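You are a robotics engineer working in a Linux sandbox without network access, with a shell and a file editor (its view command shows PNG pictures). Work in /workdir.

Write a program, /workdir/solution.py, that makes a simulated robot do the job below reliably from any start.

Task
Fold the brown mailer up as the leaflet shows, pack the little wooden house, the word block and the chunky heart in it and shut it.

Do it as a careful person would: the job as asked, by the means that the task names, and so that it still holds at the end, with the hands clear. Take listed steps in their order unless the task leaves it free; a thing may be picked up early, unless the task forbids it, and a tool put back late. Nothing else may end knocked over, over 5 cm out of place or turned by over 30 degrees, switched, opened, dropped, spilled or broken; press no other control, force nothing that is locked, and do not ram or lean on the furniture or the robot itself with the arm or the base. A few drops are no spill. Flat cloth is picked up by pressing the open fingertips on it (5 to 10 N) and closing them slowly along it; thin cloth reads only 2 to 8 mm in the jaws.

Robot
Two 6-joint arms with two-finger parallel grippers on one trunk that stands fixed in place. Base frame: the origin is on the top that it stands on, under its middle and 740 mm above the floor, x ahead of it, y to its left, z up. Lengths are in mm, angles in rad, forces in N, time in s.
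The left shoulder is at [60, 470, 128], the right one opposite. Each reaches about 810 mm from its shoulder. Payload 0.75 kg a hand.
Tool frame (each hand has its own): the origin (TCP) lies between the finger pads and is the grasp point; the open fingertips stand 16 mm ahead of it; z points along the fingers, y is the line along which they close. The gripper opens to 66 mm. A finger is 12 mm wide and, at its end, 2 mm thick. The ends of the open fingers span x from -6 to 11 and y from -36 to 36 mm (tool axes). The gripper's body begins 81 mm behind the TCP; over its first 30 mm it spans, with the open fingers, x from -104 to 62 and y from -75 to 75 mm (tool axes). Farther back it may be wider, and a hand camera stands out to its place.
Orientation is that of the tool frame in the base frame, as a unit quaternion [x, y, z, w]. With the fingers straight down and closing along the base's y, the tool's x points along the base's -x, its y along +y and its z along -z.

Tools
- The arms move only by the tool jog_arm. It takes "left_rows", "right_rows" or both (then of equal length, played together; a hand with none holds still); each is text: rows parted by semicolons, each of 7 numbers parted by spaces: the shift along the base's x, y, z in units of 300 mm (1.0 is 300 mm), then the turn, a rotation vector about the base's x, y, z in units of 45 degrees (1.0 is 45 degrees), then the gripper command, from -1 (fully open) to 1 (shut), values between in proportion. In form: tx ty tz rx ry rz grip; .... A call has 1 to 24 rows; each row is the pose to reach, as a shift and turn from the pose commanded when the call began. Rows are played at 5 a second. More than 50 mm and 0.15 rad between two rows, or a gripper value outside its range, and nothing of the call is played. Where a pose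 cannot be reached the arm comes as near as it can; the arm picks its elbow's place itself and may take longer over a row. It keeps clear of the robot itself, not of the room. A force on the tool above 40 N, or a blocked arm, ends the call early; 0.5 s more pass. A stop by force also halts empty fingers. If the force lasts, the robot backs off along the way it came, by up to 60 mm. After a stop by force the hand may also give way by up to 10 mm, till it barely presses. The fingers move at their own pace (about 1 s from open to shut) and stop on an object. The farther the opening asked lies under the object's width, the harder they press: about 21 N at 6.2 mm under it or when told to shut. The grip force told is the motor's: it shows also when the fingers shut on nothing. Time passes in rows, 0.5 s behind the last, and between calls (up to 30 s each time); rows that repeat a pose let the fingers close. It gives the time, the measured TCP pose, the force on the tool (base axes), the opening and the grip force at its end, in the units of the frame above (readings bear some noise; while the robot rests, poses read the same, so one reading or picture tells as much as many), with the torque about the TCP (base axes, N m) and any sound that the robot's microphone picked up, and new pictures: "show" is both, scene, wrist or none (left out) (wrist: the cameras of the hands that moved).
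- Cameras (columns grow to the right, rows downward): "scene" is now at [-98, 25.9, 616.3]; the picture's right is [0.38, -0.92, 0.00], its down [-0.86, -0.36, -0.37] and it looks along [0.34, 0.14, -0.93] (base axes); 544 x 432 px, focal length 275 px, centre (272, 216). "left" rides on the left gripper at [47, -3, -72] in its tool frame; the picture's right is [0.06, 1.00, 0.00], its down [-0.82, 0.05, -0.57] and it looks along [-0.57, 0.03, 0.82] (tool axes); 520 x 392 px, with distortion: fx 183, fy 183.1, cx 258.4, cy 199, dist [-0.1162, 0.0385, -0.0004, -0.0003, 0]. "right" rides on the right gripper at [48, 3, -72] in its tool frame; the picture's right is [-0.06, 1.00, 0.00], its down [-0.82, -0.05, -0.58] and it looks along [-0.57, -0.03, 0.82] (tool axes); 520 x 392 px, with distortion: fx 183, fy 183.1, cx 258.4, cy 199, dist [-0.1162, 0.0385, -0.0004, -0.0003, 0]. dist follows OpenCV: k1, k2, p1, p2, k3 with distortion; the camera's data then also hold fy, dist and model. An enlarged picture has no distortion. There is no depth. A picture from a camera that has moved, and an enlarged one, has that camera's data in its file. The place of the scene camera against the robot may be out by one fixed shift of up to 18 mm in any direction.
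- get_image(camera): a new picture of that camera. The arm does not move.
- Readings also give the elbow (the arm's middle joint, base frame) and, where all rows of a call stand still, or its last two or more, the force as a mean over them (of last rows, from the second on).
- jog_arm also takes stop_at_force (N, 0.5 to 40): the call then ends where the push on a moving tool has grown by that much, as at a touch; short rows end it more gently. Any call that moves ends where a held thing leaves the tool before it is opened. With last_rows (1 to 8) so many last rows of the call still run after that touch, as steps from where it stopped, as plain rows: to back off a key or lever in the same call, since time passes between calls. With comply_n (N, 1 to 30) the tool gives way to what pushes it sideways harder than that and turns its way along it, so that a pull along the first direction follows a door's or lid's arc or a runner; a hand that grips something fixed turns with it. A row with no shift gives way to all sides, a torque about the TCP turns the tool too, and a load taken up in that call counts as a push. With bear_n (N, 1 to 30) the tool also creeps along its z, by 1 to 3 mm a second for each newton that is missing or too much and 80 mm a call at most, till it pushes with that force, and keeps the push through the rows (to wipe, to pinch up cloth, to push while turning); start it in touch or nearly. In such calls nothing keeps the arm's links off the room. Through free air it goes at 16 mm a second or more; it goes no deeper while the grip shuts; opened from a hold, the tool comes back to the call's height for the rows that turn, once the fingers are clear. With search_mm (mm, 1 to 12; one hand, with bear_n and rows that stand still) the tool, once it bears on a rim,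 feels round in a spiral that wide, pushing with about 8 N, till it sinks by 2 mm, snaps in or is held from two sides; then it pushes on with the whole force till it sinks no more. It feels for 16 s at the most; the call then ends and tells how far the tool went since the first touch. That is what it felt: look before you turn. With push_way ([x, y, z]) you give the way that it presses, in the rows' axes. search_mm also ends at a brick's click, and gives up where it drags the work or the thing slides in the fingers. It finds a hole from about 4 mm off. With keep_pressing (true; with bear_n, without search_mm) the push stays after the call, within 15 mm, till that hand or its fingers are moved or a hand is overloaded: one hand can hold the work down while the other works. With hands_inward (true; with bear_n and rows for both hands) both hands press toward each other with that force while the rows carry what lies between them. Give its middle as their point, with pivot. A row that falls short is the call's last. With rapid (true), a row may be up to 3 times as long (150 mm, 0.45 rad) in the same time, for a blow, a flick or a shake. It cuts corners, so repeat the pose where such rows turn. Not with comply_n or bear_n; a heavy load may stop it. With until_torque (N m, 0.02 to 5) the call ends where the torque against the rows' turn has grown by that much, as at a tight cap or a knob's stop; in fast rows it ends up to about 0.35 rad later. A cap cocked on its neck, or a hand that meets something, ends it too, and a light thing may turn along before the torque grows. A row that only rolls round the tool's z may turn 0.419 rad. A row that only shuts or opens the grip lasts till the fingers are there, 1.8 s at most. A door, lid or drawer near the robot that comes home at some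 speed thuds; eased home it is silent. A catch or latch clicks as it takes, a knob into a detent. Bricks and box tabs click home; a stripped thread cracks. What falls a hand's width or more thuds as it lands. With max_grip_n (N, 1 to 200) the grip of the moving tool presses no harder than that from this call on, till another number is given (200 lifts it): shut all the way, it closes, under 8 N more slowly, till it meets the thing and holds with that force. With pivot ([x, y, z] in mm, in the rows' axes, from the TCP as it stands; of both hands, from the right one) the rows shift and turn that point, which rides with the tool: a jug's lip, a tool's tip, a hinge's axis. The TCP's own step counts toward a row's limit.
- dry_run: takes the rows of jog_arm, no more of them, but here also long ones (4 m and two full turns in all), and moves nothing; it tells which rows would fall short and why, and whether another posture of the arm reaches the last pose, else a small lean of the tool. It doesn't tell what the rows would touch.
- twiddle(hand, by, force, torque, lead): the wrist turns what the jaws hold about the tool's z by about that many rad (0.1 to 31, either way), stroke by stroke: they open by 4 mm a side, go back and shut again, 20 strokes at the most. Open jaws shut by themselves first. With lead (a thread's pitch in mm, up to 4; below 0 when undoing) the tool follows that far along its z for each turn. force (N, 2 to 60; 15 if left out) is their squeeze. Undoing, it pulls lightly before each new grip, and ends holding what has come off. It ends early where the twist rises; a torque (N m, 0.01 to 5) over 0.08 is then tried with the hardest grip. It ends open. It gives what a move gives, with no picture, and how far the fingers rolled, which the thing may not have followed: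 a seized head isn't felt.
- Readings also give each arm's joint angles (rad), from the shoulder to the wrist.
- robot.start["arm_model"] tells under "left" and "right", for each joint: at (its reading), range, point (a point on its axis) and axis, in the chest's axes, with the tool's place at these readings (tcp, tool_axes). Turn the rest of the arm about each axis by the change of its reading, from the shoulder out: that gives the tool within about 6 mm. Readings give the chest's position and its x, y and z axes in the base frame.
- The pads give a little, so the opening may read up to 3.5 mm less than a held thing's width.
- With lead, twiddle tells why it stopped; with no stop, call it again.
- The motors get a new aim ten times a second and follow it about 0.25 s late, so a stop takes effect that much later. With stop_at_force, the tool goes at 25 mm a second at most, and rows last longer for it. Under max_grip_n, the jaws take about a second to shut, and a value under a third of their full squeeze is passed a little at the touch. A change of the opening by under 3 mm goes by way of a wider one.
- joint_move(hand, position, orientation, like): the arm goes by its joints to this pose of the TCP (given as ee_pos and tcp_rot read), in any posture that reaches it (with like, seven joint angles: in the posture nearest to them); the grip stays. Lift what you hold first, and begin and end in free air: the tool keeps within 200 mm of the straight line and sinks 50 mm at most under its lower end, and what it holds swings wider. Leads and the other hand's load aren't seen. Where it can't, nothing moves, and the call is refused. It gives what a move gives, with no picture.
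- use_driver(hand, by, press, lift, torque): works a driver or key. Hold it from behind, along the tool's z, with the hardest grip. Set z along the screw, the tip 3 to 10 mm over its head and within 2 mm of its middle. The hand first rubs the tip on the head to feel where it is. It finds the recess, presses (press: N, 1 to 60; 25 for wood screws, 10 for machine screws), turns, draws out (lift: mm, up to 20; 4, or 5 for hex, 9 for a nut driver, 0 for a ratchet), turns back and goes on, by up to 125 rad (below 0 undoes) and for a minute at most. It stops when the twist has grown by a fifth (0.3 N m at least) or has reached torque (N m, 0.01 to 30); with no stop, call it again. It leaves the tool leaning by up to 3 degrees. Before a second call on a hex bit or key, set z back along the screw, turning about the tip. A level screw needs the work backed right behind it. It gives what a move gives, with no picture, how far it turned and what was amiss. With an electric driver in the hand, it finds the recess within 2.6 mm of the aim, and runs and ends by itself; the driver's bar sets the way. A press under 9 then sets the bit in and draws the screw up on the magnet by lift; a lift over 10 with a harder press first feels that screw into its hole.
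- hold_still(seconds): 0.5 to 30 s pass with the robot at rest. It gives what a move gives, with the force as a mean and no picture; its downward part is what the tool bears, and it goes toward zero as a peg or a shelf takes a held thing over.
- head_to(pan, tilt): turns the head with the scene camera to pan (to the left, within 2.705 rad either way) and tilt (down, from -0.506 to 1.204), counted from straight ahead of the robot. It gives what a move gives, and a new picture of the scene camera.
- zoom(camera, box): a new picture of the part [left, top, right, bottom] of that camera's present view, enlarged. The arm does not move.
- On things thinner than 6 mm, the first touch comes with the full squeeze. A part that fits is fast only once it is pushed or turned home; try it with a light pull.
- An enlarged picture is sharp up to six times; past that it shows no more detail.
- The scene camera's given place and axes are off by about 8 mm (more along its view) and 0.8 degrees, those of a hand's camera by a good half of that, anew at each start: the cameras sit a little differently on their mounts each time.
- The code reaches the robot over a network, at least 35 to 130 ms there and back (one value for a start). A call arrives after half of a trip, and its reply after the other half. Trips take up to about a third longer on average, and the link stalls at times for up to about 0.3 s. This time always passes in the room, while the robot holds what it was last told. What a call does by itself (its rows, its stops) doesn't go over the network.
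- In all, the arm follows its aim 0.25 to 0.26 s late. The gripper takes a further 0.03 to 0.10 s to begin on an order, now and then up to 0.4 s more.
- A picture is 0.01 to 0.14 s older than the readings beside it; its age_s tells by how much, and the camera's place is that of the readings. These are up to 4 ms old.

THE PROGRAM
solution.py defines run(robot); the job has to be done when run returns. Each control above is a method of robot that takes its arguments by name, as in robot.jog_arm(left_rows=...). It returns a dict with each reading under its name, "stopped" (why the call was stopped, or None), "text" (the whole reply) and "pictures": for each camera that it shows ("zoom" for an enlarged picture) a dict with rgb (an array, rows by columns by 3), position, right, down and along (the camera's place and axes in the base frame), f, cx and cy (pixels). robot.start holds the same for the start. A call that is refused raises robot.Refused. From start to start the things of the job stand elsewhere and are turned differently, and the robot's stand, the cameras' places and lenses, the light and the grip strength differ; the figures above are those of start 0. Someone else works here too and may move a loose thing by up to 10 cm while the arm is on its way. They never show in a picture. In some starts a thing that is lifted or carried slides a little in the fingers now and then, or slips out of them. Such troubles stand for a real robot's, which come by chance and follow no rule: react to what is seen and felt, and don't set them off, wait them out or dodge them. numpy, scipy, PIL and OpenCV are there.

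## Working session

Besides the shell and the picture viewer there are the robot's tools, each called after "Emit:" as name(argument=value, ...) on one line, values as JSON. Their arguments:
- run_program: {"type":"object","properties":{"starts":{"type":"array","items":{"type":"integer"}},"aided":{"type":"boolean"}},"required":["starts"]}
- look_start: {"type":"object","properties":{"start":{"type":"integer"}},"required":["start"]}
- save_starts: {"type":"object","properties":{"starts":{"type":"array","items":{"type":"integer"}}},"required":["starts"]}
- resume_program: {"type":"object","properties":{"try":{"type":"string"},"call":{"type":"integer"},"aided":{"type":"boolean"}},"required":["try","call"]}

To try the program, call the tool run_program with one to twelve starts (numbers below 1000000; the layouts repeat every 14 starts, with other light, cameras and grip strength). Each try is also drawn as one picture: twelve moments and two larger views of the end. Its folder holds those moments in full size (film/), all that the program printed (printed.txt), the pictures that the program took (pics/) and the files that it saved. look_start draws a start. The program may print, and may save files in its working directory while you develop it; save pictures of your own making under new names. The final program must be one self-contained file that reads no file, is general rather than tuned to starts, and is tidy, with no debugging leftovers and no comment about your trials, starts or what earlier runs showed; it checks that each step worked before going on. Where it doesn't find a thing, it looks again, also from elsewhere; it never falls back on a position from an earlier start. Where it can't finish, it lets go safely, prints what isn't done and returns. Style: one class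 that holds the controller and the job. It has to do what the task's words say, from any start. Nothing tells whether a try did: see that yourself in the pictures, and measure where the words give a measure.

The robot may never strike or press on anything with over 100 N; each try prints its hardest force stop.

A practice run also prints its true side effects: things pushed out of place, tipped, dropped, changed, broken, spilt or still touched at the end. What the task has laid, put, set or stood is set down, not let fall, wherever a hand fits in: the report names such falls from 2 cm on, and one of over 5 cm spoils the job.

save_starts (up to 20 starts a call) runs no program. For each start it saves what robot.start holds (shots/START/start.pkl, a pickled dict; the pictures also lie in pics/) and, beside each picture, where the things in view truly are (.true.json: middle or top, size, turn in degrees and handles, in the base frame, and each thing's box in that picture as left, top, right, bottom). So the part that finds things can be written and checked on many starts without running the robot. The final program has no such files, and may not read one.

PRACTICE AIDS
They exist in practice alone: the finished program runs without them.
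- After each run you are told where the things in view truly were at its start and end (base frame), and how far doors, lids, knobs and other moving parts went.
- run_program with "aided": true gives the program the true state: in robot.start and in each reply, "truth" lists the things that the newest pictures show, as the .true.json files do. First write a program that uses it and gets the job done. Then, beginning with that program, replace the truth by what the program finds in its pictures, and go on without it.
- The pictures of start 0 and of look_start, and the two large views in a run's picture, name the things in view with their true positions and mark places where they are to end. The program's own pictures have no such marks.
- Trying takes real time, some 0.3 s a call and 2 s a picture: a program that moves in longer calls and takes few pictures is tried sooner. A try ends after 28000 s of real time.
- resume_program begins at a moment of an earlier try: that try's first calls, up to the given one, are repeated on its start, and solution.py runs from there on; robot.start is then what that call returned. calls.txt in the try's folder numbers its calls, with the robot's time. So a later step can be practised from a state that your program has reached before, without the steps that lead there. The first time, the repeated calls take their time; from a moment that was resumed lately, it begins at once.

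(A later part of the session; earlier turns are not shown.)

```bash
cd /workdir && cat src/p0.py src/p1.py
```

```text
"""Folds the brown mailer, packs the three things in it and shuts it.

Lengths are in mm. Poses are 4 x 4 matrices. A hand's pose has the tool's axes and lies midway
between the ends of the fingers. The mailer's frame lies under the middle of its floor, with
y towards the lid. Its panels are described on the flat blank, and their angles are in degrees.
"""
import collections
import contextlib
import copy
import itertools
import math
import re

import cv2
import numpy as np
from scipy.ndimage import gaussian_filter, map_coordinates, maximum_filter
from scipy.optimize import least_squares
from scipy.spatial.distance import cdist

HANDS = {'left': 1, 'right': -1}
JOINTS = [0, 1, 3, 4, 5, 6]
JOINT_PLAY = np.array([2.8, 8.5, 7.5, 3, 4.5, 2.8]) / 1e3
JOINT_PLAY_BY_LOAD = np.array([0, 10, 0, 0, 0, 0]) / 1e6
JOINT_SAG_BY_LOAD = np.array([0, 25, 12, 85, 70, 0]) / 1e6
JOINT_STIFFNESS = np.array([80, 400, 350, 30, 55, 15]) * 1e3
HAND_BOXES = np.array([((-26, 26), (-32, 32), (-97, -66)), ((-20, 20), (-75, 75), (-127, -97)), ((35, 62), (-14, 14), (-101, -76)),
                       ((-104, -60), (-22, 22), (-151, -101)), ((-32, 32), (-32, 32), (-240, -127))], float)
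HAND_RIM = np.array([point for box in HAND_BOXES for axis in range(3) for point in itertools.product(
    *(np.linspace(low, high, 2 + int(high - low) // 20) if i == axis else (low, high) for i, (low, high) in enumerate(box)))])
MAST_LEAN = np.array([-0.15, 0.0])
MAST_RADIUS = 35
FINGER_END = 16
JAW = 66
CARD = 3
EASY = 1.1
UP = np.array([0.0, 0.0, 1.0])
SIDES = (1, -1)
FRONT, BACK = -1, 1
FRONT_WALL, BACK_WALL = ('wall', FRONT), ('wall', BACK)


def vec(*values):
    return np.array(values, float)


def unit(v):
    v = np.asarray(v, float)
    return v / np.linalg.norm(v, axis=-1, keepdims=True)


def rigid(point=(0, 0, 0), rotvec=(0, 0, 0)):
    pose = np.eye(4)
    pose[:3, :3] = cv2.Rodrigues(np.asarray(rotvec, float))[0]
    pose[:3, 3] = point
    return pose


def turn(axis, angle, point=(0, 0, 0)):
    pose = rigid(rotvec=np.asarray(axis) * angle)
    pose[:3, 3] = point - pose[:3, :3] @ point
    return pose


def apply(pose, points):
    return np.asarray(points, float) @ pose[:3, :3].T + pose[:3, 3]


def between(start, end):
    """The shift and the rotation vector that lead from one pose to another."""
    rotation = end[:3, :3] @ start[:3, :3].T
    angle = math.acos(np.clip((np.trace(rotation) - 1) / 2, -1, 1))
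    skew = (rotation - rotation.T)[[2, 0, 1], [1, 2, 0]] / 2
    rotvec = skew / np.sinc(angle / np.pi) if angle < 3 else cv2.Rodrigues(rotation)[0].ravel()
    return np.r_[end[:3, 3] - start[:3, 3], rotvec]


def distance(start, end):
    """How far apart two poses of a hand are, with the turn counted at its body."""
    return np.linalg.norm(between(start, end) * np.repeat([1, 100], 3))


def steps_between(start, end, count):
    """Evenly spaced poses that lead on from one pose to another."""
    change = between(start, end)
    return [shifted(start, change[:3] * i / count, change[3:] * i / count) for i in range(1, count + 1)]


def shifted(pose, shift, rotvec=(0, 0, 0)):
    result = rigid(rotvec=rotvec) @ pose
    result[:3, 3] = pose[:3, 3] + shift
    return result


def heading(pose):
    return math.atan2(pose[1, 0], pose[0, 0])


def tool(point, along, closing):
    """The pose of a hand whose fingers point along one direction and close along another."""
    z = unit(along)
    y = unit(closing - z * (z @ closing))
    return np.vstack([np.column_stack([np.cross(y, z), y, z, point]), [0, 0, 0, 1]])


def project(camera, points):
    local = (points - camera['position']) @ np.array([camera[k] for k in ('right', 'down', 'along')]).T
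    x, y = np.moveaxis(local[..., :2] / np.maximum(local[..., 2:], 1), -1, 0)
    k1, k2, p1, p2, k3 = camera.get('dist', np.zeros(5))
    r2 = np.minimum(x * x + y * y, 9)
    k = 1 + r2 * (k1 + r2 * (k2 + r2 * k3))
    return np.stack([camera['cx'] + camera['f'] * (x * k + 2 * p1 * x * y + p2 * (r2 + 2 * x * x)),
                     camera['cy'] + camera.get('fy', camera['f']) * (y * k + p1 * (r2 + 2 * y * y) + 2 * p2 * x * y)], -1)


def carried(camera, motion):
    """The camera after a rigid motion."""
    axes = {k: motion[:3, :3] @ camera[k] for k in ('right', 'down', 'along')}
    return {**camera, **axes, 'position': apply(motion, camera['position'])}


def peak(profiles, steps, span):
    """Where each profile has its highest peak, near ones preferred, and how high that is."""
    best = np.clip((profiles * np.exp(-0.5 * (steps / span) ** 2)).argmax(1), 1, len(steps) - 2)
    before, height, after = (profiles[np.arange(len(best)), best + k] for k in (-1, 0, 1))
    fraction = np.clip(0.5 * (before - after) / (before - 2 * height + after - 1e-9), -1, 1)
    return steps[best] + (steps[1] - steps[0]) * fraction, height


def convex(points):
    """The convex figure round some points: the outward normals of its sides and how far out these lie."""
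    hull = cv2.convexHull(np.float32(points))[:, 0].astype(float)
    normals = unit(np.roll(hull, -1, 0) - hull)[:, ::-1] * (1, -1)
    return normals, (normals * hull).sum(1)


def outside(figure, points):
    """How far points lie outside a convex figure, seen from above."""
    return (points[..., :2] @ figure[0].T - figure[1]).max(-1)


def mirrored(half):
    return half + [(-x, y) for x, y in half[::-1]]


def blank_panels():
    """Each panel's parent, a point on its crease, the way out from the crease and its outline."""
    def band(x0, y0, x1, y1):
        return [(x0, -y0), (x1, -y1), (x1, y1), (x0, y0)]

    wall = [(87.4, 52.5), (87.4, 109.7)]
    notch = [(10.8, 109.7), (9.4, 104.2), (5.4, 100.2), (1, 98.8)]
    ear = [(87.4, 55.7), (131.5, 55.7), (135.4, 59.6), (135.4, 91.8), (111, 106), (87.4, 107.5)]
    wing = [(79.5, 112.5), (87, 113.5), (103, 122), (114, 135), (126.7, 156), (126.7, 187.5), (79.5, 204)]
    panels = {
        'floor': (None, (0, 0), (0, 0), band(-90.7, 52.5, 90.7, 52.5)),
        ('wall', FRONT): ('floor', (0, -52.5), (0, -1), [(x, -y) for x, y in mirrored(wall + notch)]),
        ('wall', BACK): ('floor', (0, 52.5), (0, 1), mirrored(wall)),
        'lid': (('wall', BACK), (0, 109.7), (0, 1), mirrored([(79.5, 109.7), (79.5, 210.8)])),
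        'tuck': ('lid', (0, 210.8), (0, 1),
                 mirrored([(74.3, 210.8), (74.3, 238), (71, 250), (62.5, 258.3), (51, 261.4)]))}
    for s in SIDES:
        for name, parent, x, outline in (
                (('outer', s), 'floor', 90.7, band(90.7, 54.2, 147.8, 54.2)),
                (('top', s), ('outer', s), 147.8, band(147.8, 49.8, 154.4, 49.8)),
                (('inner', s), ('top', s), 154.4, band(154.4, 49.4, 208.8, 47)),
                (('ear', s, FRONT), ('wall', FRONT), 87.4, [(x, -y) for x, y in ear]),
                (('ear', s, BACK), ('wall', BACK), 87.4, ear),
                (('wing', s), 'lid', 79.5, wing)):
            panels[name] = (parent, (s * x, 0), (s, 0), [(s * x, y) for x, y in outline])
    result = {}
    for name, (parent, crease, out, outline) in panels.items():
        outline = np.array(outline, float)
        if cv2.contourArea(outline.astype(np.float32), True) < 0:
            outline = outline[::-1]
        result[name] = {'parent': parent, 'crease': vec(*crease, CARD / 2), 'out': vec(*out, 0), 'outline': outline,
                        'axis': np.cross(vec(*out, 0), UP), 'figure': convex(outline)}
    return result


PANELS = blank_panels()


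def flap(side, outer, roll):
    """The angles of a side flap's three creases."""
    return {('outer', side): outer, ('top', side): roll / 2, ('inner', side): roll / 2}


def contains(outline, points):
    """Which of the points lie in a polygon."""
    a, b = outline, np.roll(outline, -1, 0)
    x, y = points[:, :1], points[:, 1:2]
    crosses = (a[:, 1] > y) != (b[:, 1] > y)
    return (crosses & (x < a[:, 0] + (y - a[:, 1]) * (b[:, 0] - a[:, 0]) / (b[:, 1] - a[:, 1] + 1e-9))).sum(1) % 2 == 1


def blank_edges(step=4):
    """Points along the cut edges of the flat blank: panel, point, outward normal, is it a crease."""
    slots = [np.array([(81.5, 16.5), (81.5, 38.6), (86.2, 38.6), (86.2, 16.5)])[::sx * sy] * (sx, sy)
             for sx in SIDES for sy in SIDES]
    rings = [(name, panel['outline']) for name, panel in PANELS.items()] + [('floor', slot) for slot in slots]
    names, points, normals = [], [], []
    for name, ring in rings:
        for a, b in zip(ring, np.roll(ring, -1, 0)):
            length = np.linalg.norm(b - a)
            count = int(length / step) if length > 6 else 0
            for t in (np.arange(count) + 0.5) / max(count, 1):
                names.append(list(PANELS).index(name))
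                points.append([*(a + (b - a) * t), CARD])
                normals.append([(b - a)[1] / length, (a - b)[0] / length, 0])
    names, points, normals = np.array(names), np.array(points), np.array(normals)
    beyond = (points + 0.3 * normals)[:, :2]
    joined = np.any([contains(p['outline'], beyond) & (names != i) for i, p in enumerate(PANELS.values())], 0)
    return names, points, normals, joined, (normals * np.array([p['out'] for p in PANELS.values()])[names]).sum(1) < -0.99


def blank_points(step=14):
    """Points all over the flat blank and along its edges: panel and point."""
    grid = np.array(list(itertools.product(np.arange(-210, 210, step), np.arange(-110, 262, step))), float)
    parts = [np.vstack([grid[contains(panel['outline'], grid)], panel['outline'], EDGE_POINT[EDGE_PANEL == i][::2, :2]])
             for i, panel in enumerate(PANELS.values())]
    return np.repeat(range(len(parts)), [len(part) for part in parts]), np.insert(np.vstack(parts), 2, CARD / 2, 1)


EDGE_PANEL, EDGE_POINT, EDGE_NORMAL, EDGE_JOINED, EDGE_CREASE = blank_edges()
CARD_PANEL, CARD_POINT = blank_points()

# The things to pack, seen from above and gripped along x: the outline, dark marks, the mix of red, green
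# and blue in which each stands out, and its place in the mailer.
THING_HEIGHT = 16
LIKENESS = 0.62
THINGS = {
    'little wooden house': {
        'outline': np.array(mirrored([(19, -28), (19, 9.5), (0.5, 28)])),
        'marks': [mirrored([(5, -26.5), (5, -9)]), mirrored([(6, 1), (6, 13)])], 'colour': vec(0.2, -0.4, 0.8), 'sides': 0.15, 'slot': vec(-48, 11)},
    'word block': {
        'outline': np.array(mirrored([(17, -30), (17, 18), (8.5, 30)])),
        'marks': [], 'colour': vec(-0.7, 0, 0.7), 'sides': 0.8, 'slot': vec(50, 11)},
    'chunky heart': {
        'outline': np.array(mirrored([(0.5, -22.5), (21.5, 1), (25, 10), (21.3, 19), (12.3, 22.5), (4.6, 20), (0.5, 14)]))[:, ::-1],
        'marks': [], 'colour': vec(1, -1.7, 0.7), 'sides': 0.8, 'slot': vec(2, -3)}}
TRAY_FLOOR = 5
TRAY_TOP = 22


class Failed(Exception):
    """A step of the job could not be done."""


class MailerJob:
    """The controller of the two arms, what they know of the mailer, and the job."""

    def __init__(self, robot):
        self.robot = robot
        self.reply = robot.start
        self.model = {h: self.read_model(robot.start['arm_model'][h]) for h in HANDS}
        self.offset = {h: np.zeros(6) for h in HANDS}
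        self.mount = {h: np.zeros(6) for h in (*HANDS, 'scene')}
        self.bias = {h: np.zeros(6) for h in HANDS}
        self.slack = {h: np.zeros(6) for h in HANDS}
        self.aim = {h: self.joints(h) for h in HANDS}
        self.wanted = dict(self.aim)
        self.opening = {h: JAW for h in HANDS}
        self.view = robot.start['pictures']['scene']
        self.place = np.eye(4)
        self.angles = {name: 0.0 for name in PANELS}
        self.tray = self.tray_middle = self.void = self.leaflet = None
        self.busy = []
        self.trail = {h: [] for h in HANDS}
        self.pinch = {}
        self.hardest = 0
        self.highest = collections.Counter()
        self.tries = collections.Counter()

    # Kinematics

    def read_model(self, model):
        chest = vec(*self.reply['chest position'])
        end = tool(chest + model['tcp'], model['tool_axes'][2], vec(*model['tool_axes'][1]))
        return {'at': np.array(model['at'])[JOINTS], 'range': np.array(model['range'])[JOINTS],
                'point': np.array(model['point'])[JOINTS] + chest, 'axis': unit(np.array(model['axis'])[JOINTS]),
                'end': end @ rigid((0, 0, FINGER_END))}

    def forward(self, hand, q):
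        """The hand's pose, the Jacobian and the joints' places."""
        model, pose, axes, points = self.model[hand], np.eye(4), [], []
        for axis, point, angle in zip(model['axis'], model['point'], q - model['at']):
            axes.append(pose[:3, :3] @ axis)
            points.append(apply(pose, point))
            pose = pose @ turn(axis, angle, point)
        pose, axes, points = pose @ model['end'], np.array(axes), np.array(points)
        return pose, np.vstack([np.cross(axes, pose[:3, 3] - points).T, axes.T]), points

    def inverse(self, hand, pose, q):
        weight = vec(1, 1, 1, 200, 200, 200)
        for _ in range(60):
            now, jacobian, _ = self.forward(hand, q)
            error, jacobian = between(now, pose) * weight, jacobian * weight[:, None]
            if np.linalg.norm(error) < 0.05:
                break
            step = np.linalg.solve(jacobian.T @ jacobian + 25 * np.eye(6), jacobian.T @ error)
            q = q + step * min(1, 0.3 / np.abs(step).max())
        return q

    def posture(self, hand, poses):
        """How awkward a path is at best (over 1: not to be tried), and the joint angles that it begins with."""
        wrist = apply(poses[0], (0, 0, -216)) - self.model[hand]['point'][1]
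        q = self.inverse(hand, poses[0], vec(-math.atan2(wrist[1], wrist[0]), 0, 1.6, 0, 1, 0))
        flipped = self.inverse(hand, poses[0], q * vec(1, 1, 1, 1, -1, 1) + vec(0, 0, 0, np.pi, 0, np.pi))
        starts = (np.array([q, flipped]) + np.pi) % (2 * np.pi) - np.pi
        return min(((self.strain(hand, poses, q), q) for q in starts), key=lambda choice: choice[0])

    def strain(self, hand, poses, q):
        """Grows near the joints' ends, with a straight wrist or elbow, near the mast and with the elbow far out."""
        limits, bend, worst = self.model[hand]['range'], np.sign(q[4]), 0
        for pose in poses:
            q = self.inverse(hand, pose, q)
            now, _, points = self.forward(hand, q)
            body = apply(pose, HAND_RIM)
            mast = np.linalg.norm(body[:, :2] - np.outer(body[:, 2], MAST_LEAN), axis=1)
            margins = (np.minimum(q - limits[:, 0], limits[:, 1] - q).min() / 0.1, bend * q[4] / 0.15, q[2] / 0.35,
                       (mast.min() - MAST_RADIUS) / 20)
            worst = max(worst, 1 / max(min(margins), 1e-3), np.abs(between(now, pose)[:3]).max(),
                        (abs(points[2, 1]) - 490) / 30)
        return worst + (abs(q[3]) + abs(q[5])) / 50

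    # Readings

    def read_pose(self, hand):
        x, y, z, w = self.reply[hand + '_tcp_rot']
        size = math.hypot(x, y, z)
        rotvec = vec(x, y, z) / max(size, 1e-9) * 2 * math.atan2(size, w)
        return rigid(self.reply[hand + '_ee_pos'], rotvec) @ rigid((0, 0, FINGER_END))

    def joints(self, hand):
        return self.inverse(hand, self.read_pose(hand), np.array(self.reply[hand + '_joint angles'])[JOINTS])

    def pose(self, hand):
        """Where the hand truly is."""
        return self.forward(hand, self.joints(hand) + self.offset[hand])[0]

    def goal(self, hand):
        """Where the hand was last sent."""
        return self.forward(hand, self.wanted[hand] + self.offset[hand])[0]

    def force(self, hand):
        return vec(*self.reply[hand + '_ft_force'])

    def width(self, hand):
        return self.reply[hand + '_width']

    # Motion

    def move(self, hand, path, step=20, free=True, push=None, openings=None):
        """Leads a hand through a pose or a list of them, and its fingers through the openings.

        The joints' play is taken up in advance. A push is a force that the hand is to exert.
        """
        path = path if isinstance(path, list) else [path]
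        poses, widths = [self.goal(hand)], [self.opening[hand]]
        for target, width in zip(path, widths * len(path) if openings is None else openings):
            change = between(poses[-1], target)
            count = max(1, math.ceil(max(np.linalg.norm(change[:3]) / step, np.linalg.norm(change[3:]) / 0.1)))
            poses += steps_between(poses[-1], target, count)
            widths += list(np.linspace(widths[-1], width, count + 1)[1:])
            trail = self.trail[hand]
            passed = next((i for i, (pose, _) in enumerate(trail) if distance(pose, target) < 5), len(trail))
            trail[passed:] = [(target, width)]
        self.follow({hand: np.column_stack([self.lead(hand, poses[1:], free, push), widths[1:]])})
        if free:
            self.bias[hand] += 0.6 * (self.wanted[hand] - self.joints(hand))

    def command(self, hand, aim=None, opening=None):
        """A joint command and an opening, by default the present ones."""
        return np.r_[self.aim[hand] if aim is None else aim, self.opening[hand] if opening is None else opening]

    def rows_needed(self, hand, start, end):
        change = (end - start)[:6]
        largest = np.abs(change).max()
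        rates = np.array([self.forward(hand, q[:6])[1] @ change for q in np.linspace(start, end, 2 + int(largest / 0.3))])
        speed, spin = np.linalg.norm(rates.reshape(-1, 2, 3), axis=2).max(0)
        return 1 + int(max(speed / 42, spin / 0.135, largest / 0.14))

    def follow(self, commands, restarts=6):
        """Plays lists of commands together, in rows that are short enough.

        Card that gives way between the fingers ends a call early. The hands then go on from where they are.
        """
        rows = [{hand: self.command(hand) for hand in commands}]
        for ends in zip(*commands.values()):
            starts, ends = rows[-1], dict(zip(commands, ends))
            count = max(self.rows_needed(hand, starts[hand], ends[hand]) for hand in commands)
            rows += [{hand: starts[hand] + (ends[hand] - starts[hand]) * (i + 1) / count for hand in commands} for i in range(count)]
        for first in range(1, len(rows), 24):
            self.play({hand: [row[hand] for row in rows[first:first + 24]] for hand in commands})
            early = re.search(r'row (\d+).*left the tool', self.reply['stopped'] or '')
            if early and restarts:
                held = {hand: self.command(hand) for hand in self.busy}
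                rest = [{**held, **row} for row in rows[first + int(early[1]) - 1:]]
                self.aim = {hand: self.joints(hand) for hand in HANDS}
                return self.follow({hand: [row[hand] for row in rest] for hand in rest[0]}, restarts - 1)
            self.check_stop(commands)

    def lead(self, hand, poses, free, push):
        """The joint commands that bring the hand to these poses."""
        aims, before = [], self.joints(hand) if free else self.wanted[hand]
        for pose in poses:
            q = self.inverse(hand, pose, self.wanted[hand] + self.offset[hand]) - self.offset[hand]
            aims.append(self.allow_for(hand, q, q - before, push(pose) if callable(push) else push))
            before = q
        return aims

    def allow_for(self, hand, q, change, push=None):
        """The command under which the joints come to rest at q, for all their sag and play."""
        pose, jacobian, points = self.forward(hand, q)
        weights = ((points[1] + points[2]) / 2, (points[2] + points[4]) / 2, apply(pose, (0, 0, -130)))
        load = np.array([sum(np.cross(UP, weight - points[i]) @ jacobian[3:, i] for weight in weights[i // 2:])
                         for i in range(6)])
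        self.slack[hand] = np.clip(self.slack[hand] + change / 0.005, -1, 1)
        self.wanted[hand] = q
        aim = q + self.bias[hand] - JOINT_SAG_BY_LOAD * load + (JOINT_PLAY + JOINT_PLAY_BY_LOAD * abs(load)) * self.slack[hand]
        return aim if push is None else aim + jacobian[:3].T @ push / JOINT_STIFFNESS

    def play(self, aims):
        """Plays one call. Each row holds a joint command and an opening."""
        rows, scale = {}, np.repeat([300, np.pi / 4], 3)
        for hand, path in aims.items():
            start, *ends = (self.forward(hand, q[:6])[0] @ rigid((0, 0, -FINGER_END)) for q in [self.aim[hand], *path])
            rows[hand + '_rows'] = ';'.join(' '.join(f'{v:.5f}' for v in (*between(start, end) / scale, 1 - 2 * q[6] / JAW))
                                            for end, q in zip(ends, path))
            self.aim[hand], self.opening[hand] = path[-1][:6], path[-1][6]
        self.reply = self.robot.jog_arm(**rows)

    def check_stop(self, hands):
        """After a stop the robot's command is the measured pose again, and the step is over."""
        if self.reply['stopped'] or any(words in self.reply['text'] for words in ('out of reach', 'stopped in')):
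            for hand in HANDS if self.reply['stopped'] else hands:
                self.aim[hand] = self.wanted[hand] = self.joints(hand)
                self.slack[hand] = np.zeros(6)
            raise Failed(self.reply['stopped'] or 'a pose was out of reach')

    def settle(self, hand, within=1.5):
        """Corrects a free hand until it is where it was sent."""
        for _ in range(3):
            if np.linalg.norm(between(self.pose(hand), self.goal(hand))[:3]) > within:
                self.move(hand, self.goal(hand))

    def swing_to(self, hand, q):
        """Takes a hand through free air by its joints. The wrist passes its straight pose at the parking place only."""
        q, before = q - self.offset[hand], self.wanted[hand]
        self.bias[hand] = np.zeros(6)
        if q[4] * before[4] < 0:
            relay = self.relay(hand, q if q[4] < 0 else before)
            first, second = (np.r_[relay[:4], math.copysign(relay[4], end[4]), relay[5]] for end in (before, q))
            self.follow({hand: [self.command(hand, first)]})
            self.wanted[hand] = first
            self.send(hand, second)
            before = second
        self.follow({hand: [self.command(hand, self.allow_for(hand, q, q - before))]})

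    def relay(self, hand, q):
        """The joint angles at the parking place from which a hand can swing to q."""
        parking = self.parking(hand)
        return parking if q[4] > 0 else np.r_[parking[:3], q[3], -0.35, q[5]]

    def send(self, hand, aim):
        """Gives a joint command outright, where rows only tell the change."""
        target = self.forward(hand, aim)[0] @ rigid((0, 0, -FINGER_END))
        rotvec = between(np.eye(4), target)[3:]
        angle = np.linalg.norm(rotvec)
        try:
            self.reply = self.robot.joint_move(
                hand=hand, position=target[:3, 3].tolist(), like=np.insert(aim, 2, 0).tolist(),
                orientation=[*(rotvec / angle * math.sin(angle / 2)).tolist(), math.cos(angle / 2)])
        except self.robot.Refused as refusal:
            self.wanted[hand] = self.joints(hand)
            raise Failed(f'the {hand} arm could not swing round') from refusal
        self.aim[hand] = aim
        self.check_stop([hand])

    def grip(self, hand, opening):
        """Moves the fingers alone. Whatever ends that call early does no harm."""
        with contextlib.suppress(Failed):
            self.follow({hand: [self.command(hand, opening=opening)] * 2})

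    def parking(self, hand):
        side = HANDS[hand]
        return self.posture(hand, [tool(vec(270, side * 370, 200), vec(0, 0, -1), vec(0.45 * side, 1, 0))])[1]

    def park(self, hand):
        self.swing_to(hand, self.parking(hand))
        self.send(hand, self.aim[hand])
        self.busy = [other for other in self.busy if other != hand]
```

Emit:
run_program(starts=[28,31,32,33,34,35,36,37,38,39,40,41], aided=true)

```text
start 28: the program ran to its end; ended at 1418 s after 715 calls; force stops 0; side effects: none; picture: runs/061_start28/film.png
truly, at the start (base frame, mm): brown mailer middle [147.0, -43.0, 2.0], turned 81.0 degrees; little wooden house middle [105.0, 301.0, 13.0], turned 0.0 degrees; brown mailer inside top [143.0, -43.0, 3.0], turned 81.0 degrees; word block middle [185.0, 310.0, 13.0], turned -89.0 degrees; chunky heart middle [25.0, 293.0, 13.0], turned -76.0 degrees; order tray middle [105.0, 301.0, 8.0], turned -84.0 degrees; brown mailer left front ear middle [208.0, -165.0, 2.0], turned to -0.0 degrees (shut 90.0, open 0.0); brown mailer left inner wall middle [118.0, -224.0, 2.0], turned to 0.0 degrees (shut 90.0, open 0.0); brown mailer left wall top middle [123.0, -193.0, 2.0], turned to 0.0 degrees (shut 90.0, open 0.0)
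truly, at the end (base frame, mm): brown mailer middle [214.0, -4.0, 2.0], turned -88.0 degrees; little wooden house middle [226.0, 46.0, 11.0], turned -91.0 degrees; brown mailer inside top [218.0, -4.0, 3.0], turned -88.0 degrees; word block middle [230.0, -57.0, 11.0], turned -176.0 degrees; chunky heart middle [213.0, -7.0, 11.0], turned -174.0 degrees; order tray middle [105.0, 301.0, 8.0], turned -84.0 degrees; brown mailer right wall top middle [217.0, -92.0, 58.0], turned to 93.8 degrees (shut 90.0, open 0.0); brown mailer right outer wall middle [217.0, -95.0, 30.0], turned to 89.5 degrees (shut 90.0, open 0.0); brown mailer left wall top middle [210.0, 84.0, 58.0], turned to 94.8 degrees (shut 90.0, open 0.0); brown mailer right back ear middle [246.0, -91.0, 28.0], turned to 89.5 degrees (shut 90.0, open 0.0); brown mailer right inner wall middle [217.0, -88.0, 30.0], turned to 85.4 degrees (shut 90.0, open 0.0); brown mailer right lid wing middle [217.0, -83.0, 35.0], turned to 91.3 degrees (shut 90.0, open 0.0); brown mailer left back ear middle [239.0, 85.0, 28.0], turned to 89.5 degrees (shut 90.0, open 0.0); brown mailer left outer wall middle [210.0, 87.0, 30.0], turned to 89.5 degrees (shut 90.0, open 0.0); brown mailer left inner wall middle [211.0, 80.0, 30.0], turned to 84.5 degrees (shut 90.0, open 0.0); brown mailer left lid wing middle [211.0, 76.0, 36.0], turned to 88.9 degrees (shut 90.0, open 0.0)
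truly, parts that move: brown mailer left front ear turns from 90 (shut) to 0 (open) degrees: -0 at the start, -46.4 to 141.8 on the way, 89.4 at the end; brown mailer left inner wall turns from 90 (shut) to 0 (open) degrees: 0 at the start, 0 to 109.3 on the way, 84.5 at the end; brown mailer left wall top turns from 90 (shut) to 0 (open) degrees: 0 at the start, 0 to 99.2 on the way, 94.8 at the end; brown mailer left outer wall turns from 90 (shut) to 0 (open) degrees: -0 at the start, -0.2 to 90.5 on the way, 89.5 at the end; brown mailer front wall turns from 90 (shut) to 0 (open) degrees: 0 at the start, 0 to 151.4 on the way, 89 at the end; brown mailer left back ear turns from 90 (shut) to 0 (open) degrees: 0 at the start, -54.5 to 141.9 on the way, 89.5 at the end; brown mailer right inner wall turns from 90 (shut) to 0 (open) degrees: 0 at the start, 0 to 110.2 on the way, 85.4 at the end; brown mailer right wall top turns from 90 (shut) to 0 (open) degrees: 0 at the start, 0 to 99.3 on the way, 93.8 at the end
The mailer is folded, packed and shut.

start 31: the program ran to its end; ended at 1605 s after 812 calls; force stops 0; side effects: none; picture: runs/061_start31/film.png
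truly, at the start (base frame, mm): brown mailer middle [168.0, -125.0, 2.0], turned 101.0 degrees; little wooden house middle [112.0, 300.0, 13.0], turned 159.0 degrees; brown mailer inside top [164.0, -125.0, 3.0], turned 101.0 degrees; word block middle [35.0, 320.0, 13.0], turned 70.0 degrees; chunky heart middle [190.0, 280.0, 13.0], turned 83.0 degrees; brown mailer left inner wall middle [202.0, -304.0, 2.0], turned to 0.0 degrees (shut 90.0, open 0.0); order tray middle [112.0, 300.0, 8.0], turned 75.0 degrees; brown mailer left wall top middle [196.0, -273.0, 2.0], turned to 0.0 degrees (shut 90.0, open 0.0); brown mailer left front ear middle [266.0, -218.0, 2.0], turned to -0.0 degrees (shut 90.0, open 0.0); brown mailer left outer wall middle [190.0, -242.0, 2.0], turned to -0.0 degrees (shut 90.0, open 0.0); brown mailer left back ear middle [110.0, -248.0, 2.0], turned to 0.0 degrees (shut 90.0, open 0.0); brown mailer right inner wall middle [134.0, 55.0, 2.0], turned to 0.0 degrees (shut 90.0, open 0.0); brown mailer front wall middle [247.0, -110.0, 2.0], turned to 0.0 degrees (shut 90.0, open 0.0)
truly, at the end (base frame, mm): brown mailer middle [192.0, -33.0, 2.0], turned -89.0 degrees; little wooden house middle [203.0, 17.0, 11.0], turned 89.0 degrees; brown mailer inside top [196.0, -33.0, 3.0], turned -89.0 degrees; word block middle [205.0, -87.0, 11.0], turned 2.0 degrees; chunky heart middle [192.0, -35.0, 11.0], turned 1.0 degrees; order tray middle [112.0, 300.0, 8.0], turned 75.0 degrees; brown mailer right wall top middle [193.0, -121.0, 58.0], turned to 93.8 degrees (shut 90.0, open 0.0); brown mailer right back ear middle [222.0, -121.0, 28.0], turned to 89.5 degrees (shut 90.0, open 0.0); brown mailer right outer wall middle [193.0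, -124.0, 30.0], turned to 89.5 degrees (shut 90.0, open 0.0); brown mailer right inner wall middle [193.0, -117.0, 30.0], turned to 85.5 degrees (shut 90.0, open 0.0); brown mailer right lid wing middle [194.0, -112.0, 36.0], turned to 92.9 degrees (shut 90.0, open 0.0); brown mailer right front ear middle [163.0, -121.0, 29.0], turned to 89.4 degrees (shut 90.0, open 0.0); brown mailer left wall top middle [192.0, 54.0, 58.0], turned to 94.8 degrees (shut 90.0, open 0.0); brown mailer left outer wall middle [192.0, 58.0, 30.0], turned to 89.5 degrees (shut 90.0, open 0.0); brown mailer lid middle [193.0, -33.0, 56.0], turned to 91.2 degrees (shut 90.0, open 0.0); brown mailer left inner wall middle [192.0, 51.0, 30.0], turned to 84.5 degrees (shut 90.0, open 0.0)
truly, parts that move: brown mailer left inner wall turns from 90 (shut) to 0 (open) degrees: 0 at the start, -0.1 to 110.2 on the way, 84.5 at the end; brown mailer left wall top turns from 90 (shut) to 0 (open) degrees: 0 at the start, -0.1 to 99.4 on the way, 94.8 at the end; brown mailer left front ear turns from 90 (shut) to 0 (open) degrees: -0 at the start, -27.5 to 142.5 on the way, 89.4 at the end; brown mailer left outer wall turns from 90 (shut) to 0 (open) degrees: -0 at the start, -0.1 to 90.5 on the way, 89.5 at the end; brown mailer left back ear turns from 90 (shut) to 0 (open) degrees: 0 at the start, -39.9 to 142.1 on the way, 89.5 at the end; brown mailer right inner wall turns from 90 (shut) to 0 (open) degrees: 0 at the start, -0.1 to 109.1 on the way, 85.5 at the end; brown mailer front wall turns from 90 (shut) to 0 (open) degrees: 0 at the start, 0 to 146.2 on the way, 89 at the end; brown mailer right wall top turns from 90 (shut) to 0 (open) degrees: 0 at the start, -0.1 to 99.3 on the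 way, 93.8 at the end
The mailer is folded, packed and shut.

start 32: the program ran to its end; ended at 1501 s after 750 calls; force stops 0; side effects: none; picture: runs/061_start32/film.png
truly, at the start (base frame, mm): brown mailer middle [210.0, -47.0, 2.0], turned 83.0 degrees; little wooden house middle [74.0, 295.0, 13.0], turned -14.0 degrees; brown mailer inside top [206.0, -47.0, 3.0], turned 83.0 degrees; word block middle [153.0, 283.0, 13.0], turned -103.0 degrees; chunky heart middle [-6.0, 306.0, 13.0], turned -90.0 degrees; brown mailer front wall middle [290.0, -57.0, 2.0], turned to 0.0 degrees (shut 90.0, open 0.0); brown mailer right front ear middle [302.0, 53.0, 2.0], turned to -0.0 degrees (shut 90.0, open 0.0); brown mailer right outer wall middle [225.0, 71.0, 2.0], turned to -0.0 degrees (shut 90.0, open 0.0); brown mailer right wall top middle [228.0, 103.0, 2.0], turned to 0.0 degrees (shut 90.0, open 0.0); brown mailer right inner wall middle [232.0, 134.0, 2.0], turned to 0.0 degrees (shut 90.0, open 0.0); brown mailer left front ear middle [276.0, -166.0, 2.0], turned to -0.0 degrees (shut 90.0, open 0.0); brown mailer back wall middle [130.0, -38.0, 2.0], turned to -0.0 degrees (shut 90.0, open 0.0); brown mailer right back ear middle [144.0, 72.0, 2.0], turned to 0.0 degrees (shut 90.0, open 0.0); brown mailer left outer wall middle [196.0, -166.0, 2.0], turned to -0.0 degrees (shut 90.0, open 0.0); brown mailer left wall top middle [192.0, -197.0, 2.0], turned to 0.0 degrees (shut 90.0, open 0.0); brown mailer left back ear middle [118.0, -147.0, 2.0], turned to 0.0 degrees (shut 90.0, open 0.0)
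truly, at the end (base frame, mm): brown mailer middle [219.0, -32.0, 2.0], turned -91.0 degrees; little wooden house middle [235.0, 21.0, 11.0], turned -94.0 degrees; brown mailer inside top [223.0, -32.0, 3.0], turned -91.0 degrees; word block middle [229.0, -86.0, 11.0], turned -178.0 degrees; chunky heart middle [216.0, -33.0, 11.0], turned 178.0 degrees; brown mailer right wall top middle [217.0, -120.0, 58.0], turned to 94.1 degrees (shut 90.0, open 0.0); order tray middle [74.0, 295.0, 8.0], turned -98.0 degrees; brown mailer right back ear middle [246.0, -121.0, 28.0], turned to 89.5 degrees (shut 90.0, open 0.0); brown mailer right outer wall middle [217.0, -123.0, 30.0], turned to 89.5 degrees (shut 90.0, open 0.0); brown mailer right inner wall middle [217.0, -116.0, 30.0], turned to 85.2 degrees (shut 90.0, open 0.0); brown mailer right lid wing middle [218.0, -109.0, 36.0], turned to 96.9 degrees (shut 90.0, open 0.0); brown mailer left wall top middle [221.0, 55.0, 58.0], turned to 94.9 degrees (shut 90.0, open 0.0); brown mailer left outer wall middle [221.0, 59.0, 30.0], turned to 89.5 degrees (shut 90.0, open 0.0); brown mailer left inner wall middle [221.0, 52.0, 30.0], turned to 84.4 degrees (shut 90.0, open 0.0); brown mailer left lid wing middle [221.0, 48.0, 36.0], turned to 88.9 degrees (shut 90.0, open 0.0); brown mailer lid middle [219.0, -32.0, 56.0], turned to 91.2 degrees (shut 90.0, open 0.0)
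truly, parts that move: brown mailer front wall turns from 90 (shut) to 0 (open) degrees: 0 at the start, 0 to 142.8 on the way, 89 at the end; brown mailer right front ear turns from 90 (shut) to 0 (open) degrees: -0 at the start, -18.1 to 139.2 on the way, 89.4 at the end; brown mailer right outer wall turns from 90 (shut) to 0 (open) degrees: -0 at the start, -0 to 90.5 on the way, 89.5 at the end; brown mailer right wall top turns from 90 (shut) to 0 (open) degrees: 0 at the start, -0.1 to 99.4 on the way, 94.1 at the end; brown mailer right inner wall turns from 90 (shut) to 0 (open) degrees: 0 at the start, -0.1 to 99.2 on the way, 85.2 at the end; brown mailer left front ear turns from 90 (shut) to 0 (open) degrees: -0 at the start, -18.1 to 143.2 on the way, 89.4 at the end; brown mailer back wall turns from 90 (shut) to 0 (open) degrees: -0 at the start, -0 to 146.6 on the way, 91.3 at the end; brown mailer right back ear turns from 90 (shut) to 0 (open) degrees: 0 at the start, -24.3 to 144.1 on the way, 89.5 at the end
The mailer is folded, packed and shut.

start 33: the program ran to its end; ended at 1609 s after 857 calls; force stops 2, the hardest at 40 N; side effects: none; picture: runs/061_start33/film.png
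truly, at the start (base frame, mm): brown mailer middle [194.0, -11.0, 2.0], turned 60.0 degrees; little wooden house middle [215.0, 310.0, 13.0], turned 179.0 degrees; brown mailer inside top [190.0, -9.0, 3.0], turned 60.0 degrees; word block middle [135.0, 303.0, 13.0], turned 90.0 degrees; chunky heart middle [296.0, 317.0, 13.0], turned 103.0 degrees; order tray middle [215.0, 310.0, 8.0], turned 95.0 degrees; brown mailer right inner wall middle [286.0, 146.0, 2.0], turned to 0.0 degrees (shut 90.0, open 0.0); brown mailer right wall top middle [270.0, 119.0, 2.0], turned to 0.0 degrees (shut 90.0, open 0.0); brown mailer right back ear middle [181.0, 124.0, 2.0], turned to 0.0 degrees (shut 90.0, open 0.0); brown mailer left front ear middle [207.0, -147.0, 2.0], turned to -0.0 degrees (shut 90.0, open 0.0); brown mailer right lid wing middle [105.0, 156.0, 2.0], turned to 0.0 degrees (shut 90.0, open 0.0); brown mailer right outer wall middle [254.0, 92.0, 2.0], turned to -0.0 degrees (shut 90.0, open 0.0)
truly, at the end (base frame, mm): brown mailer middle [202.0, -9.0, 2.0], turned -88.0 degrees; little wooden house middle [213.0, 42.0, 11.0], turned 91.0 degrees; brown mailer inside top [206.0, -9.0, 3.0], turned -88.0 degrees; word block middle [216.0, -62.0, 11.0], turned 4.0 degrees; chunky heart middle [202.0, -10.0, 11.0], turned 1.0 degrees; order tray middle [215.0, 310.0, 8.0], turned 95.0 degrees; brown mailer right wall top middle [205.0, -97.0, 58.0], turned to 93.8 degrees (shut 90.0, open 0.0); brown mailer right outer wall middle [205.0, -100.0, 30.0], turned to 89.5 degrees (shut 90.0, open 0.0); brown mailer right back ear middle [234.0, -96.0, 28.0], turned to 89.5 degrees (shut 90.0, open 0.0); brown mailer left wall top middle [199.0,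 78.0, 58.0], turned to 94.6 degrees (shut 90.0, open 0.0); brown mailer right inner wall middle [205.0, -93.0, 30.0], turned to 85.4 degrees (shut 90.0, open 0.0); brown mailer right lid wing middle [206.0, -88.0, 36.0], turned to 92.7 degrees (shut 90.0, open 0.0); brown mailer left back ear middle [228.0, 79.0, 28.0], turned to 89.5 degrees (shut 90.0, open 0.0); brown mailer left outer wall middle [199.0, 82.0, 30.0], turned to 89.5 degrees (shut 90.0, open 0.0); brown mailer left inner wall middle [199.0, 74.0, 30.0], turned to 84.7 degrees (shut 90.0, open 0.0); brown mailer left lid wing middle [200.0, 71.0, 36.0], turned to 88.9 degrees (shut 90.0, open 0.0)
truly, parts that move: brown mailer right inner wall turns from 90 (shut) to 0 (open) degrees: 0 at the start, -0.1 to 108 on the way, 85.4 at the end; brown mailer right wall top turns from 90 (shut) to 0 (open) degrees: 0 at the start, -0.1 to 99.1 on the way, 93.8 at the end; brown mailer right back ear turns from 90 (shut) to 0 (open) degrees: 0 at the start, -45.8 to 143.7 on the way, 89.5 at the end; brown mailer left front ear turns from 90 (shut) to 0 (open) degrees: -0 at the start, -31.2 to 142.9 on the way, 89.4 at the end; brown mailer right lid wing turns from 90 (shut) to 0 (open) degrees: 0 at the start, 0 to 156.4 on the way, 92.7 at the end; brown mailer right outer wall turns from 90 (shut) to 0 (open) degrees: -0 at the start, -0 to 90.5 on the way, 89.5 at the end; brown mailer right front ear turns from 90 (shut) to 0 (open) degrees: -0 at the start, -31.2 to 145.2 on the way, 89.4 at the end; brown mailer lid turns from 90 (shut) to 0 (open) degrees: -0 at the start, -4 to 91.3 on the way, 91.2 at the end
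scoop_front broke off: stopped in row 2 (left hand): the force on the tool passed its limit at 40 N (the readings are from after the stop); the commanded pose is now the measured one
scoop_front broke off: stopped in row 4 (left hand): the force on the tool passed its limit at 40 N (the readings are from after the stop); the commanded pose is now the measured one
The mailer is folded, packed and shut.

start 34: the program ran to its end; ended at 545 s after 327 calls; force stops 11, the hardest at 40 N; side effects: none; picture: runs/061_start34/film.png
truly, at the start (base frame, mm): brown mailer middle [215.0, -33.0, 2.0], turned 95.0 degrees; little wooden house middle [74.0, 311.0, 13.0], turned 174.0 degrees; brown mailer inside top [211.0, -33.0, 3.0], turned 95.0 degrees; word block middle [-6.0, 311.0, 13.0], turned 85.0 degrees; chunky heart middle [154.0, 312.0, 13.0], turned 98.0 degrees; brown mailer left inner wall middle [230.0, -215.0, 2.0], turned to 0.0 degrees (shut 90.0, open 0.0); brown mailer right inner wall middle [200.0, 149.0, 2.0], turned to 0.0 degrees (shut 90.0, open 0.0); order tray middle [74.0, 311.0, 8.0], turned 90.0 degrees; brown mailer left wall top middle [228.0, -183.0, 2.0], turned to 0.0 degrees (shut 90.0, open 0.0); brown mailer right wall top middle [203.0, 118.0, 2.0], turned to 0.0 degrees (shut 90.0, open 0.0); brown mailer right front ear middle [286.0, 84.0, 2.0], turned to -0.0 degrees (shut 90.0, open 0.0); brown mailer left front ear middle [304.0, -136.0, 2.0], turned to -0.0 degrees (shut 90.0, open 0.0); brown mailer right outer wall middle [206.0, 87.0, 2.0], turned to -0.0 degrees (shut 90.0, open 0.0); brown mailer left outer wall middle [225.0, -152.0, 2.0], turned to -0.0 degrees (shut 90.0, open 0.0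); brown mailer right back ear middle [127.0, 71.0, 2.0], turned to 0.0 degrees (shut 90.0, open 0.0)
truly, at the end (base frame, mm): brown mailer middle [228.0, -21.0, 2.0], turned 94.0 degrees; little wooden house middle [74.0, 311.0, 13.0], turned 174.0 degrees; brown mailer inside top [224.0, -22.0, 3.0], turned 94.0 degrees; word block middle [-6.0, 311.0, 13.0], turned 85.0 degrees; chunky heart middle [154.0, 312.0, 13.0], turned 98.0 degrees; brown mailer left inner wall middle [242.0, -203.0, 2.0], turned to 0.0 degrees (shut 90.0, open 0.0); order tray middle [74.0, 311.0, 8.0], turned 90.0 degrees; brown mailer left wall top middle [240.0, -172.0, 2.0], turned to -0.0 degrees (shut 90.0, open 0.0); brown mailer right inner wall middle [215.0, 161.0, 2.0], turned to -0.0 degrees (shut 90.0, open 0.0); brown mailer left outer wall middle [237.0, -140.0, 2.0], turned to 0.1 degrees (shut 90.0, open 0.0); brown mailer right wall top middle [217.0, 130.0, 2.0], turned to -0.1 degrees (shut 90.0, open 0.0); brown mailer left front ear middle [316.0, -125.0, 2.0], turned to 0.0 degrees (shut 90.0, open 0.0); brown mailer left back ear middle [157.0, -137.0, 2.0], turned to 0.5 degrees (shut 90.0, open 0.0); brown mailer right front ear middle [299.0, 95.0, 2.0], turned to 0.3 degrees (shut 90.0, open 0.0); brown mailer right outer wall middle [219.0, 98.0, 2.0], turned to 0.3 degrees (shut 90.0, open 0.0); brown mailer left lid wing middle [75.0, -133.0, 2.0], turned to 0.2 degrees (shut 90.0, open 0.0)
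truly, parts that move: brown mailer left inner wall turns from 90 (shut) to 0 (open) degrees: 0 at the start, 0 to 0 on the way, 0 at the end; brown mailer right inner wall turns from 90 (shut) to 0 (open) degrees: 0 at the start, 0 to 0 on the way, -0 at the end; brown mailer left wall top turns from 90 (shut) to 0 (open) degrees: 0 at the start, 0 to 0 on the way, -0 at the end; brown mailer right wall top turns from 90 (shut) to 0 (open) degrees: 0 at the start, -0.1 to 0 on the way, -0.1 at the end; brown mailer right front ear turns from 90 (shut) to 0 (open) degrees: -0 at the start, -0 to 0.3 on the way, 0.3 at the end; brown mailer left front ear turns from 90 (shut) to 0 (open) degrees: -0 at the start, -0 to -0 on the way, 0 at the end; brown mailer right outer wall turns from 90 (shut) to 0 (open) degrees: -0 at the start, -0 to 1 on the way, 0.3 at the end; brown mailer left outer wall turns from 90 (shut) to 0 (open) degrees: -0 at the start, -0 to 0.6 on the way, 0.1 at the end
scoop_front broke off: a pose was out of reach
scoop_front broke off: stopped in row 8 (right hand): the force on the tool passed its limit at 40 N (the readings are from after the stop); the commanded pose is now the measured one
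scoop_front broke off: stopped in row 9 (right hand): the force on the tool passed its limit at 40 N (the readings are from after the stop); the commanded pose is now the measured one
scoop_front broke off: stopped in row 8 (left hand): the force on the tool passed its limit at 40 N (the readings are from after the stop); the commanded pose is now the measured one
scoop_front broke off: stopped in row 6 (right hand): the force on the tool passed its limit at 40 N (the readings are from after the stop); the commanded pose is now the measured one
scoop_front broke off: stopped in row 8 (left hand): the force on the tool passed its limit at 40 N (the readings are from after the stop); the commanded pose is now the measured one
scoop_front broke off: stopped in row 7 (right hand): the force on the tool passed its limit at 40 N (the readings are from after the stop); the commanded pose is now the measured one
scoop_front broke off: stopped in row 4 (right hand): the force on the tool passed its limit at 40 N (the readings are from after the stop); the commanded pose is now the measured one
scoop_front broke off: stopped in row 5 (right hand): the force on the tool passed its limit at 40 N (the readings are from after the stop); the commanded pose is now the measured one
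scoop_front broke off: stopped in row 6 (left hand): the force on the tool passed its limit at 40 N (the readings are from after the stop); the commanded pose is now the measured one
scoop_front broke off: stopped in row 6 (right hand): the force on the tool passed its limit at 40 N (the readings are from after the stop); the commanded pose is now the measured one
scoop_front broke off: stopped in row 7 (left hand): the force on the tool passed its limit at 40 N (the readings are from after the stop); the commanded pose is now the measured one
Stopped, as scoop_front did not succeed. Not done: fold the box, pack the things, shut the lid.

start 35: the program ran to its end; ended at 1586 s after 839 calls; force stops 1, the hardest at 50 N; side effects: none; picture: runs/061_start35/film.png
truly, at the start (base frame, mm): brown mailer middle [132.0, -144.0, 2.0], turned 78.0 degrees; little wooden house middle [83.0, 265.0, 13.0], turned -164.0 degrees; brown mailer inside top [128.0, -143.0, 3.0], turned 78.0 degrees; word block middle [8.0, 236.0, 13.0], turned 107.0 degrees; chunky heart middle [158.0, 296.0, 13.0], turned 120.0 degrees; brown mailer left front ear middle [187.0, -268.0, 2.0], turned to -0.0 degrees (shut 90.0, open 0.0); brown mailer left inner wall middle [95.0, -322.0, 2.0], turned to 0.0 degrees (shut 90.0, open 0.0); brown mailer left wall top middle [101.0, -292.0, 2.0], turned to 0.0 degrees (shut 90.0, open 0.0); brown mailer left outer wall middle [108.0, -261.0, 2.0], turned to -0.0 degrees (shut 90.0, open 0.0); brown mailer front wall middle [211.0, -160.0, 2.0], turned to 0.0 degrees (shut 90.0, open 0.0); order tray middle [83.0, 265.0, 8.0], turned 112.0 degrees
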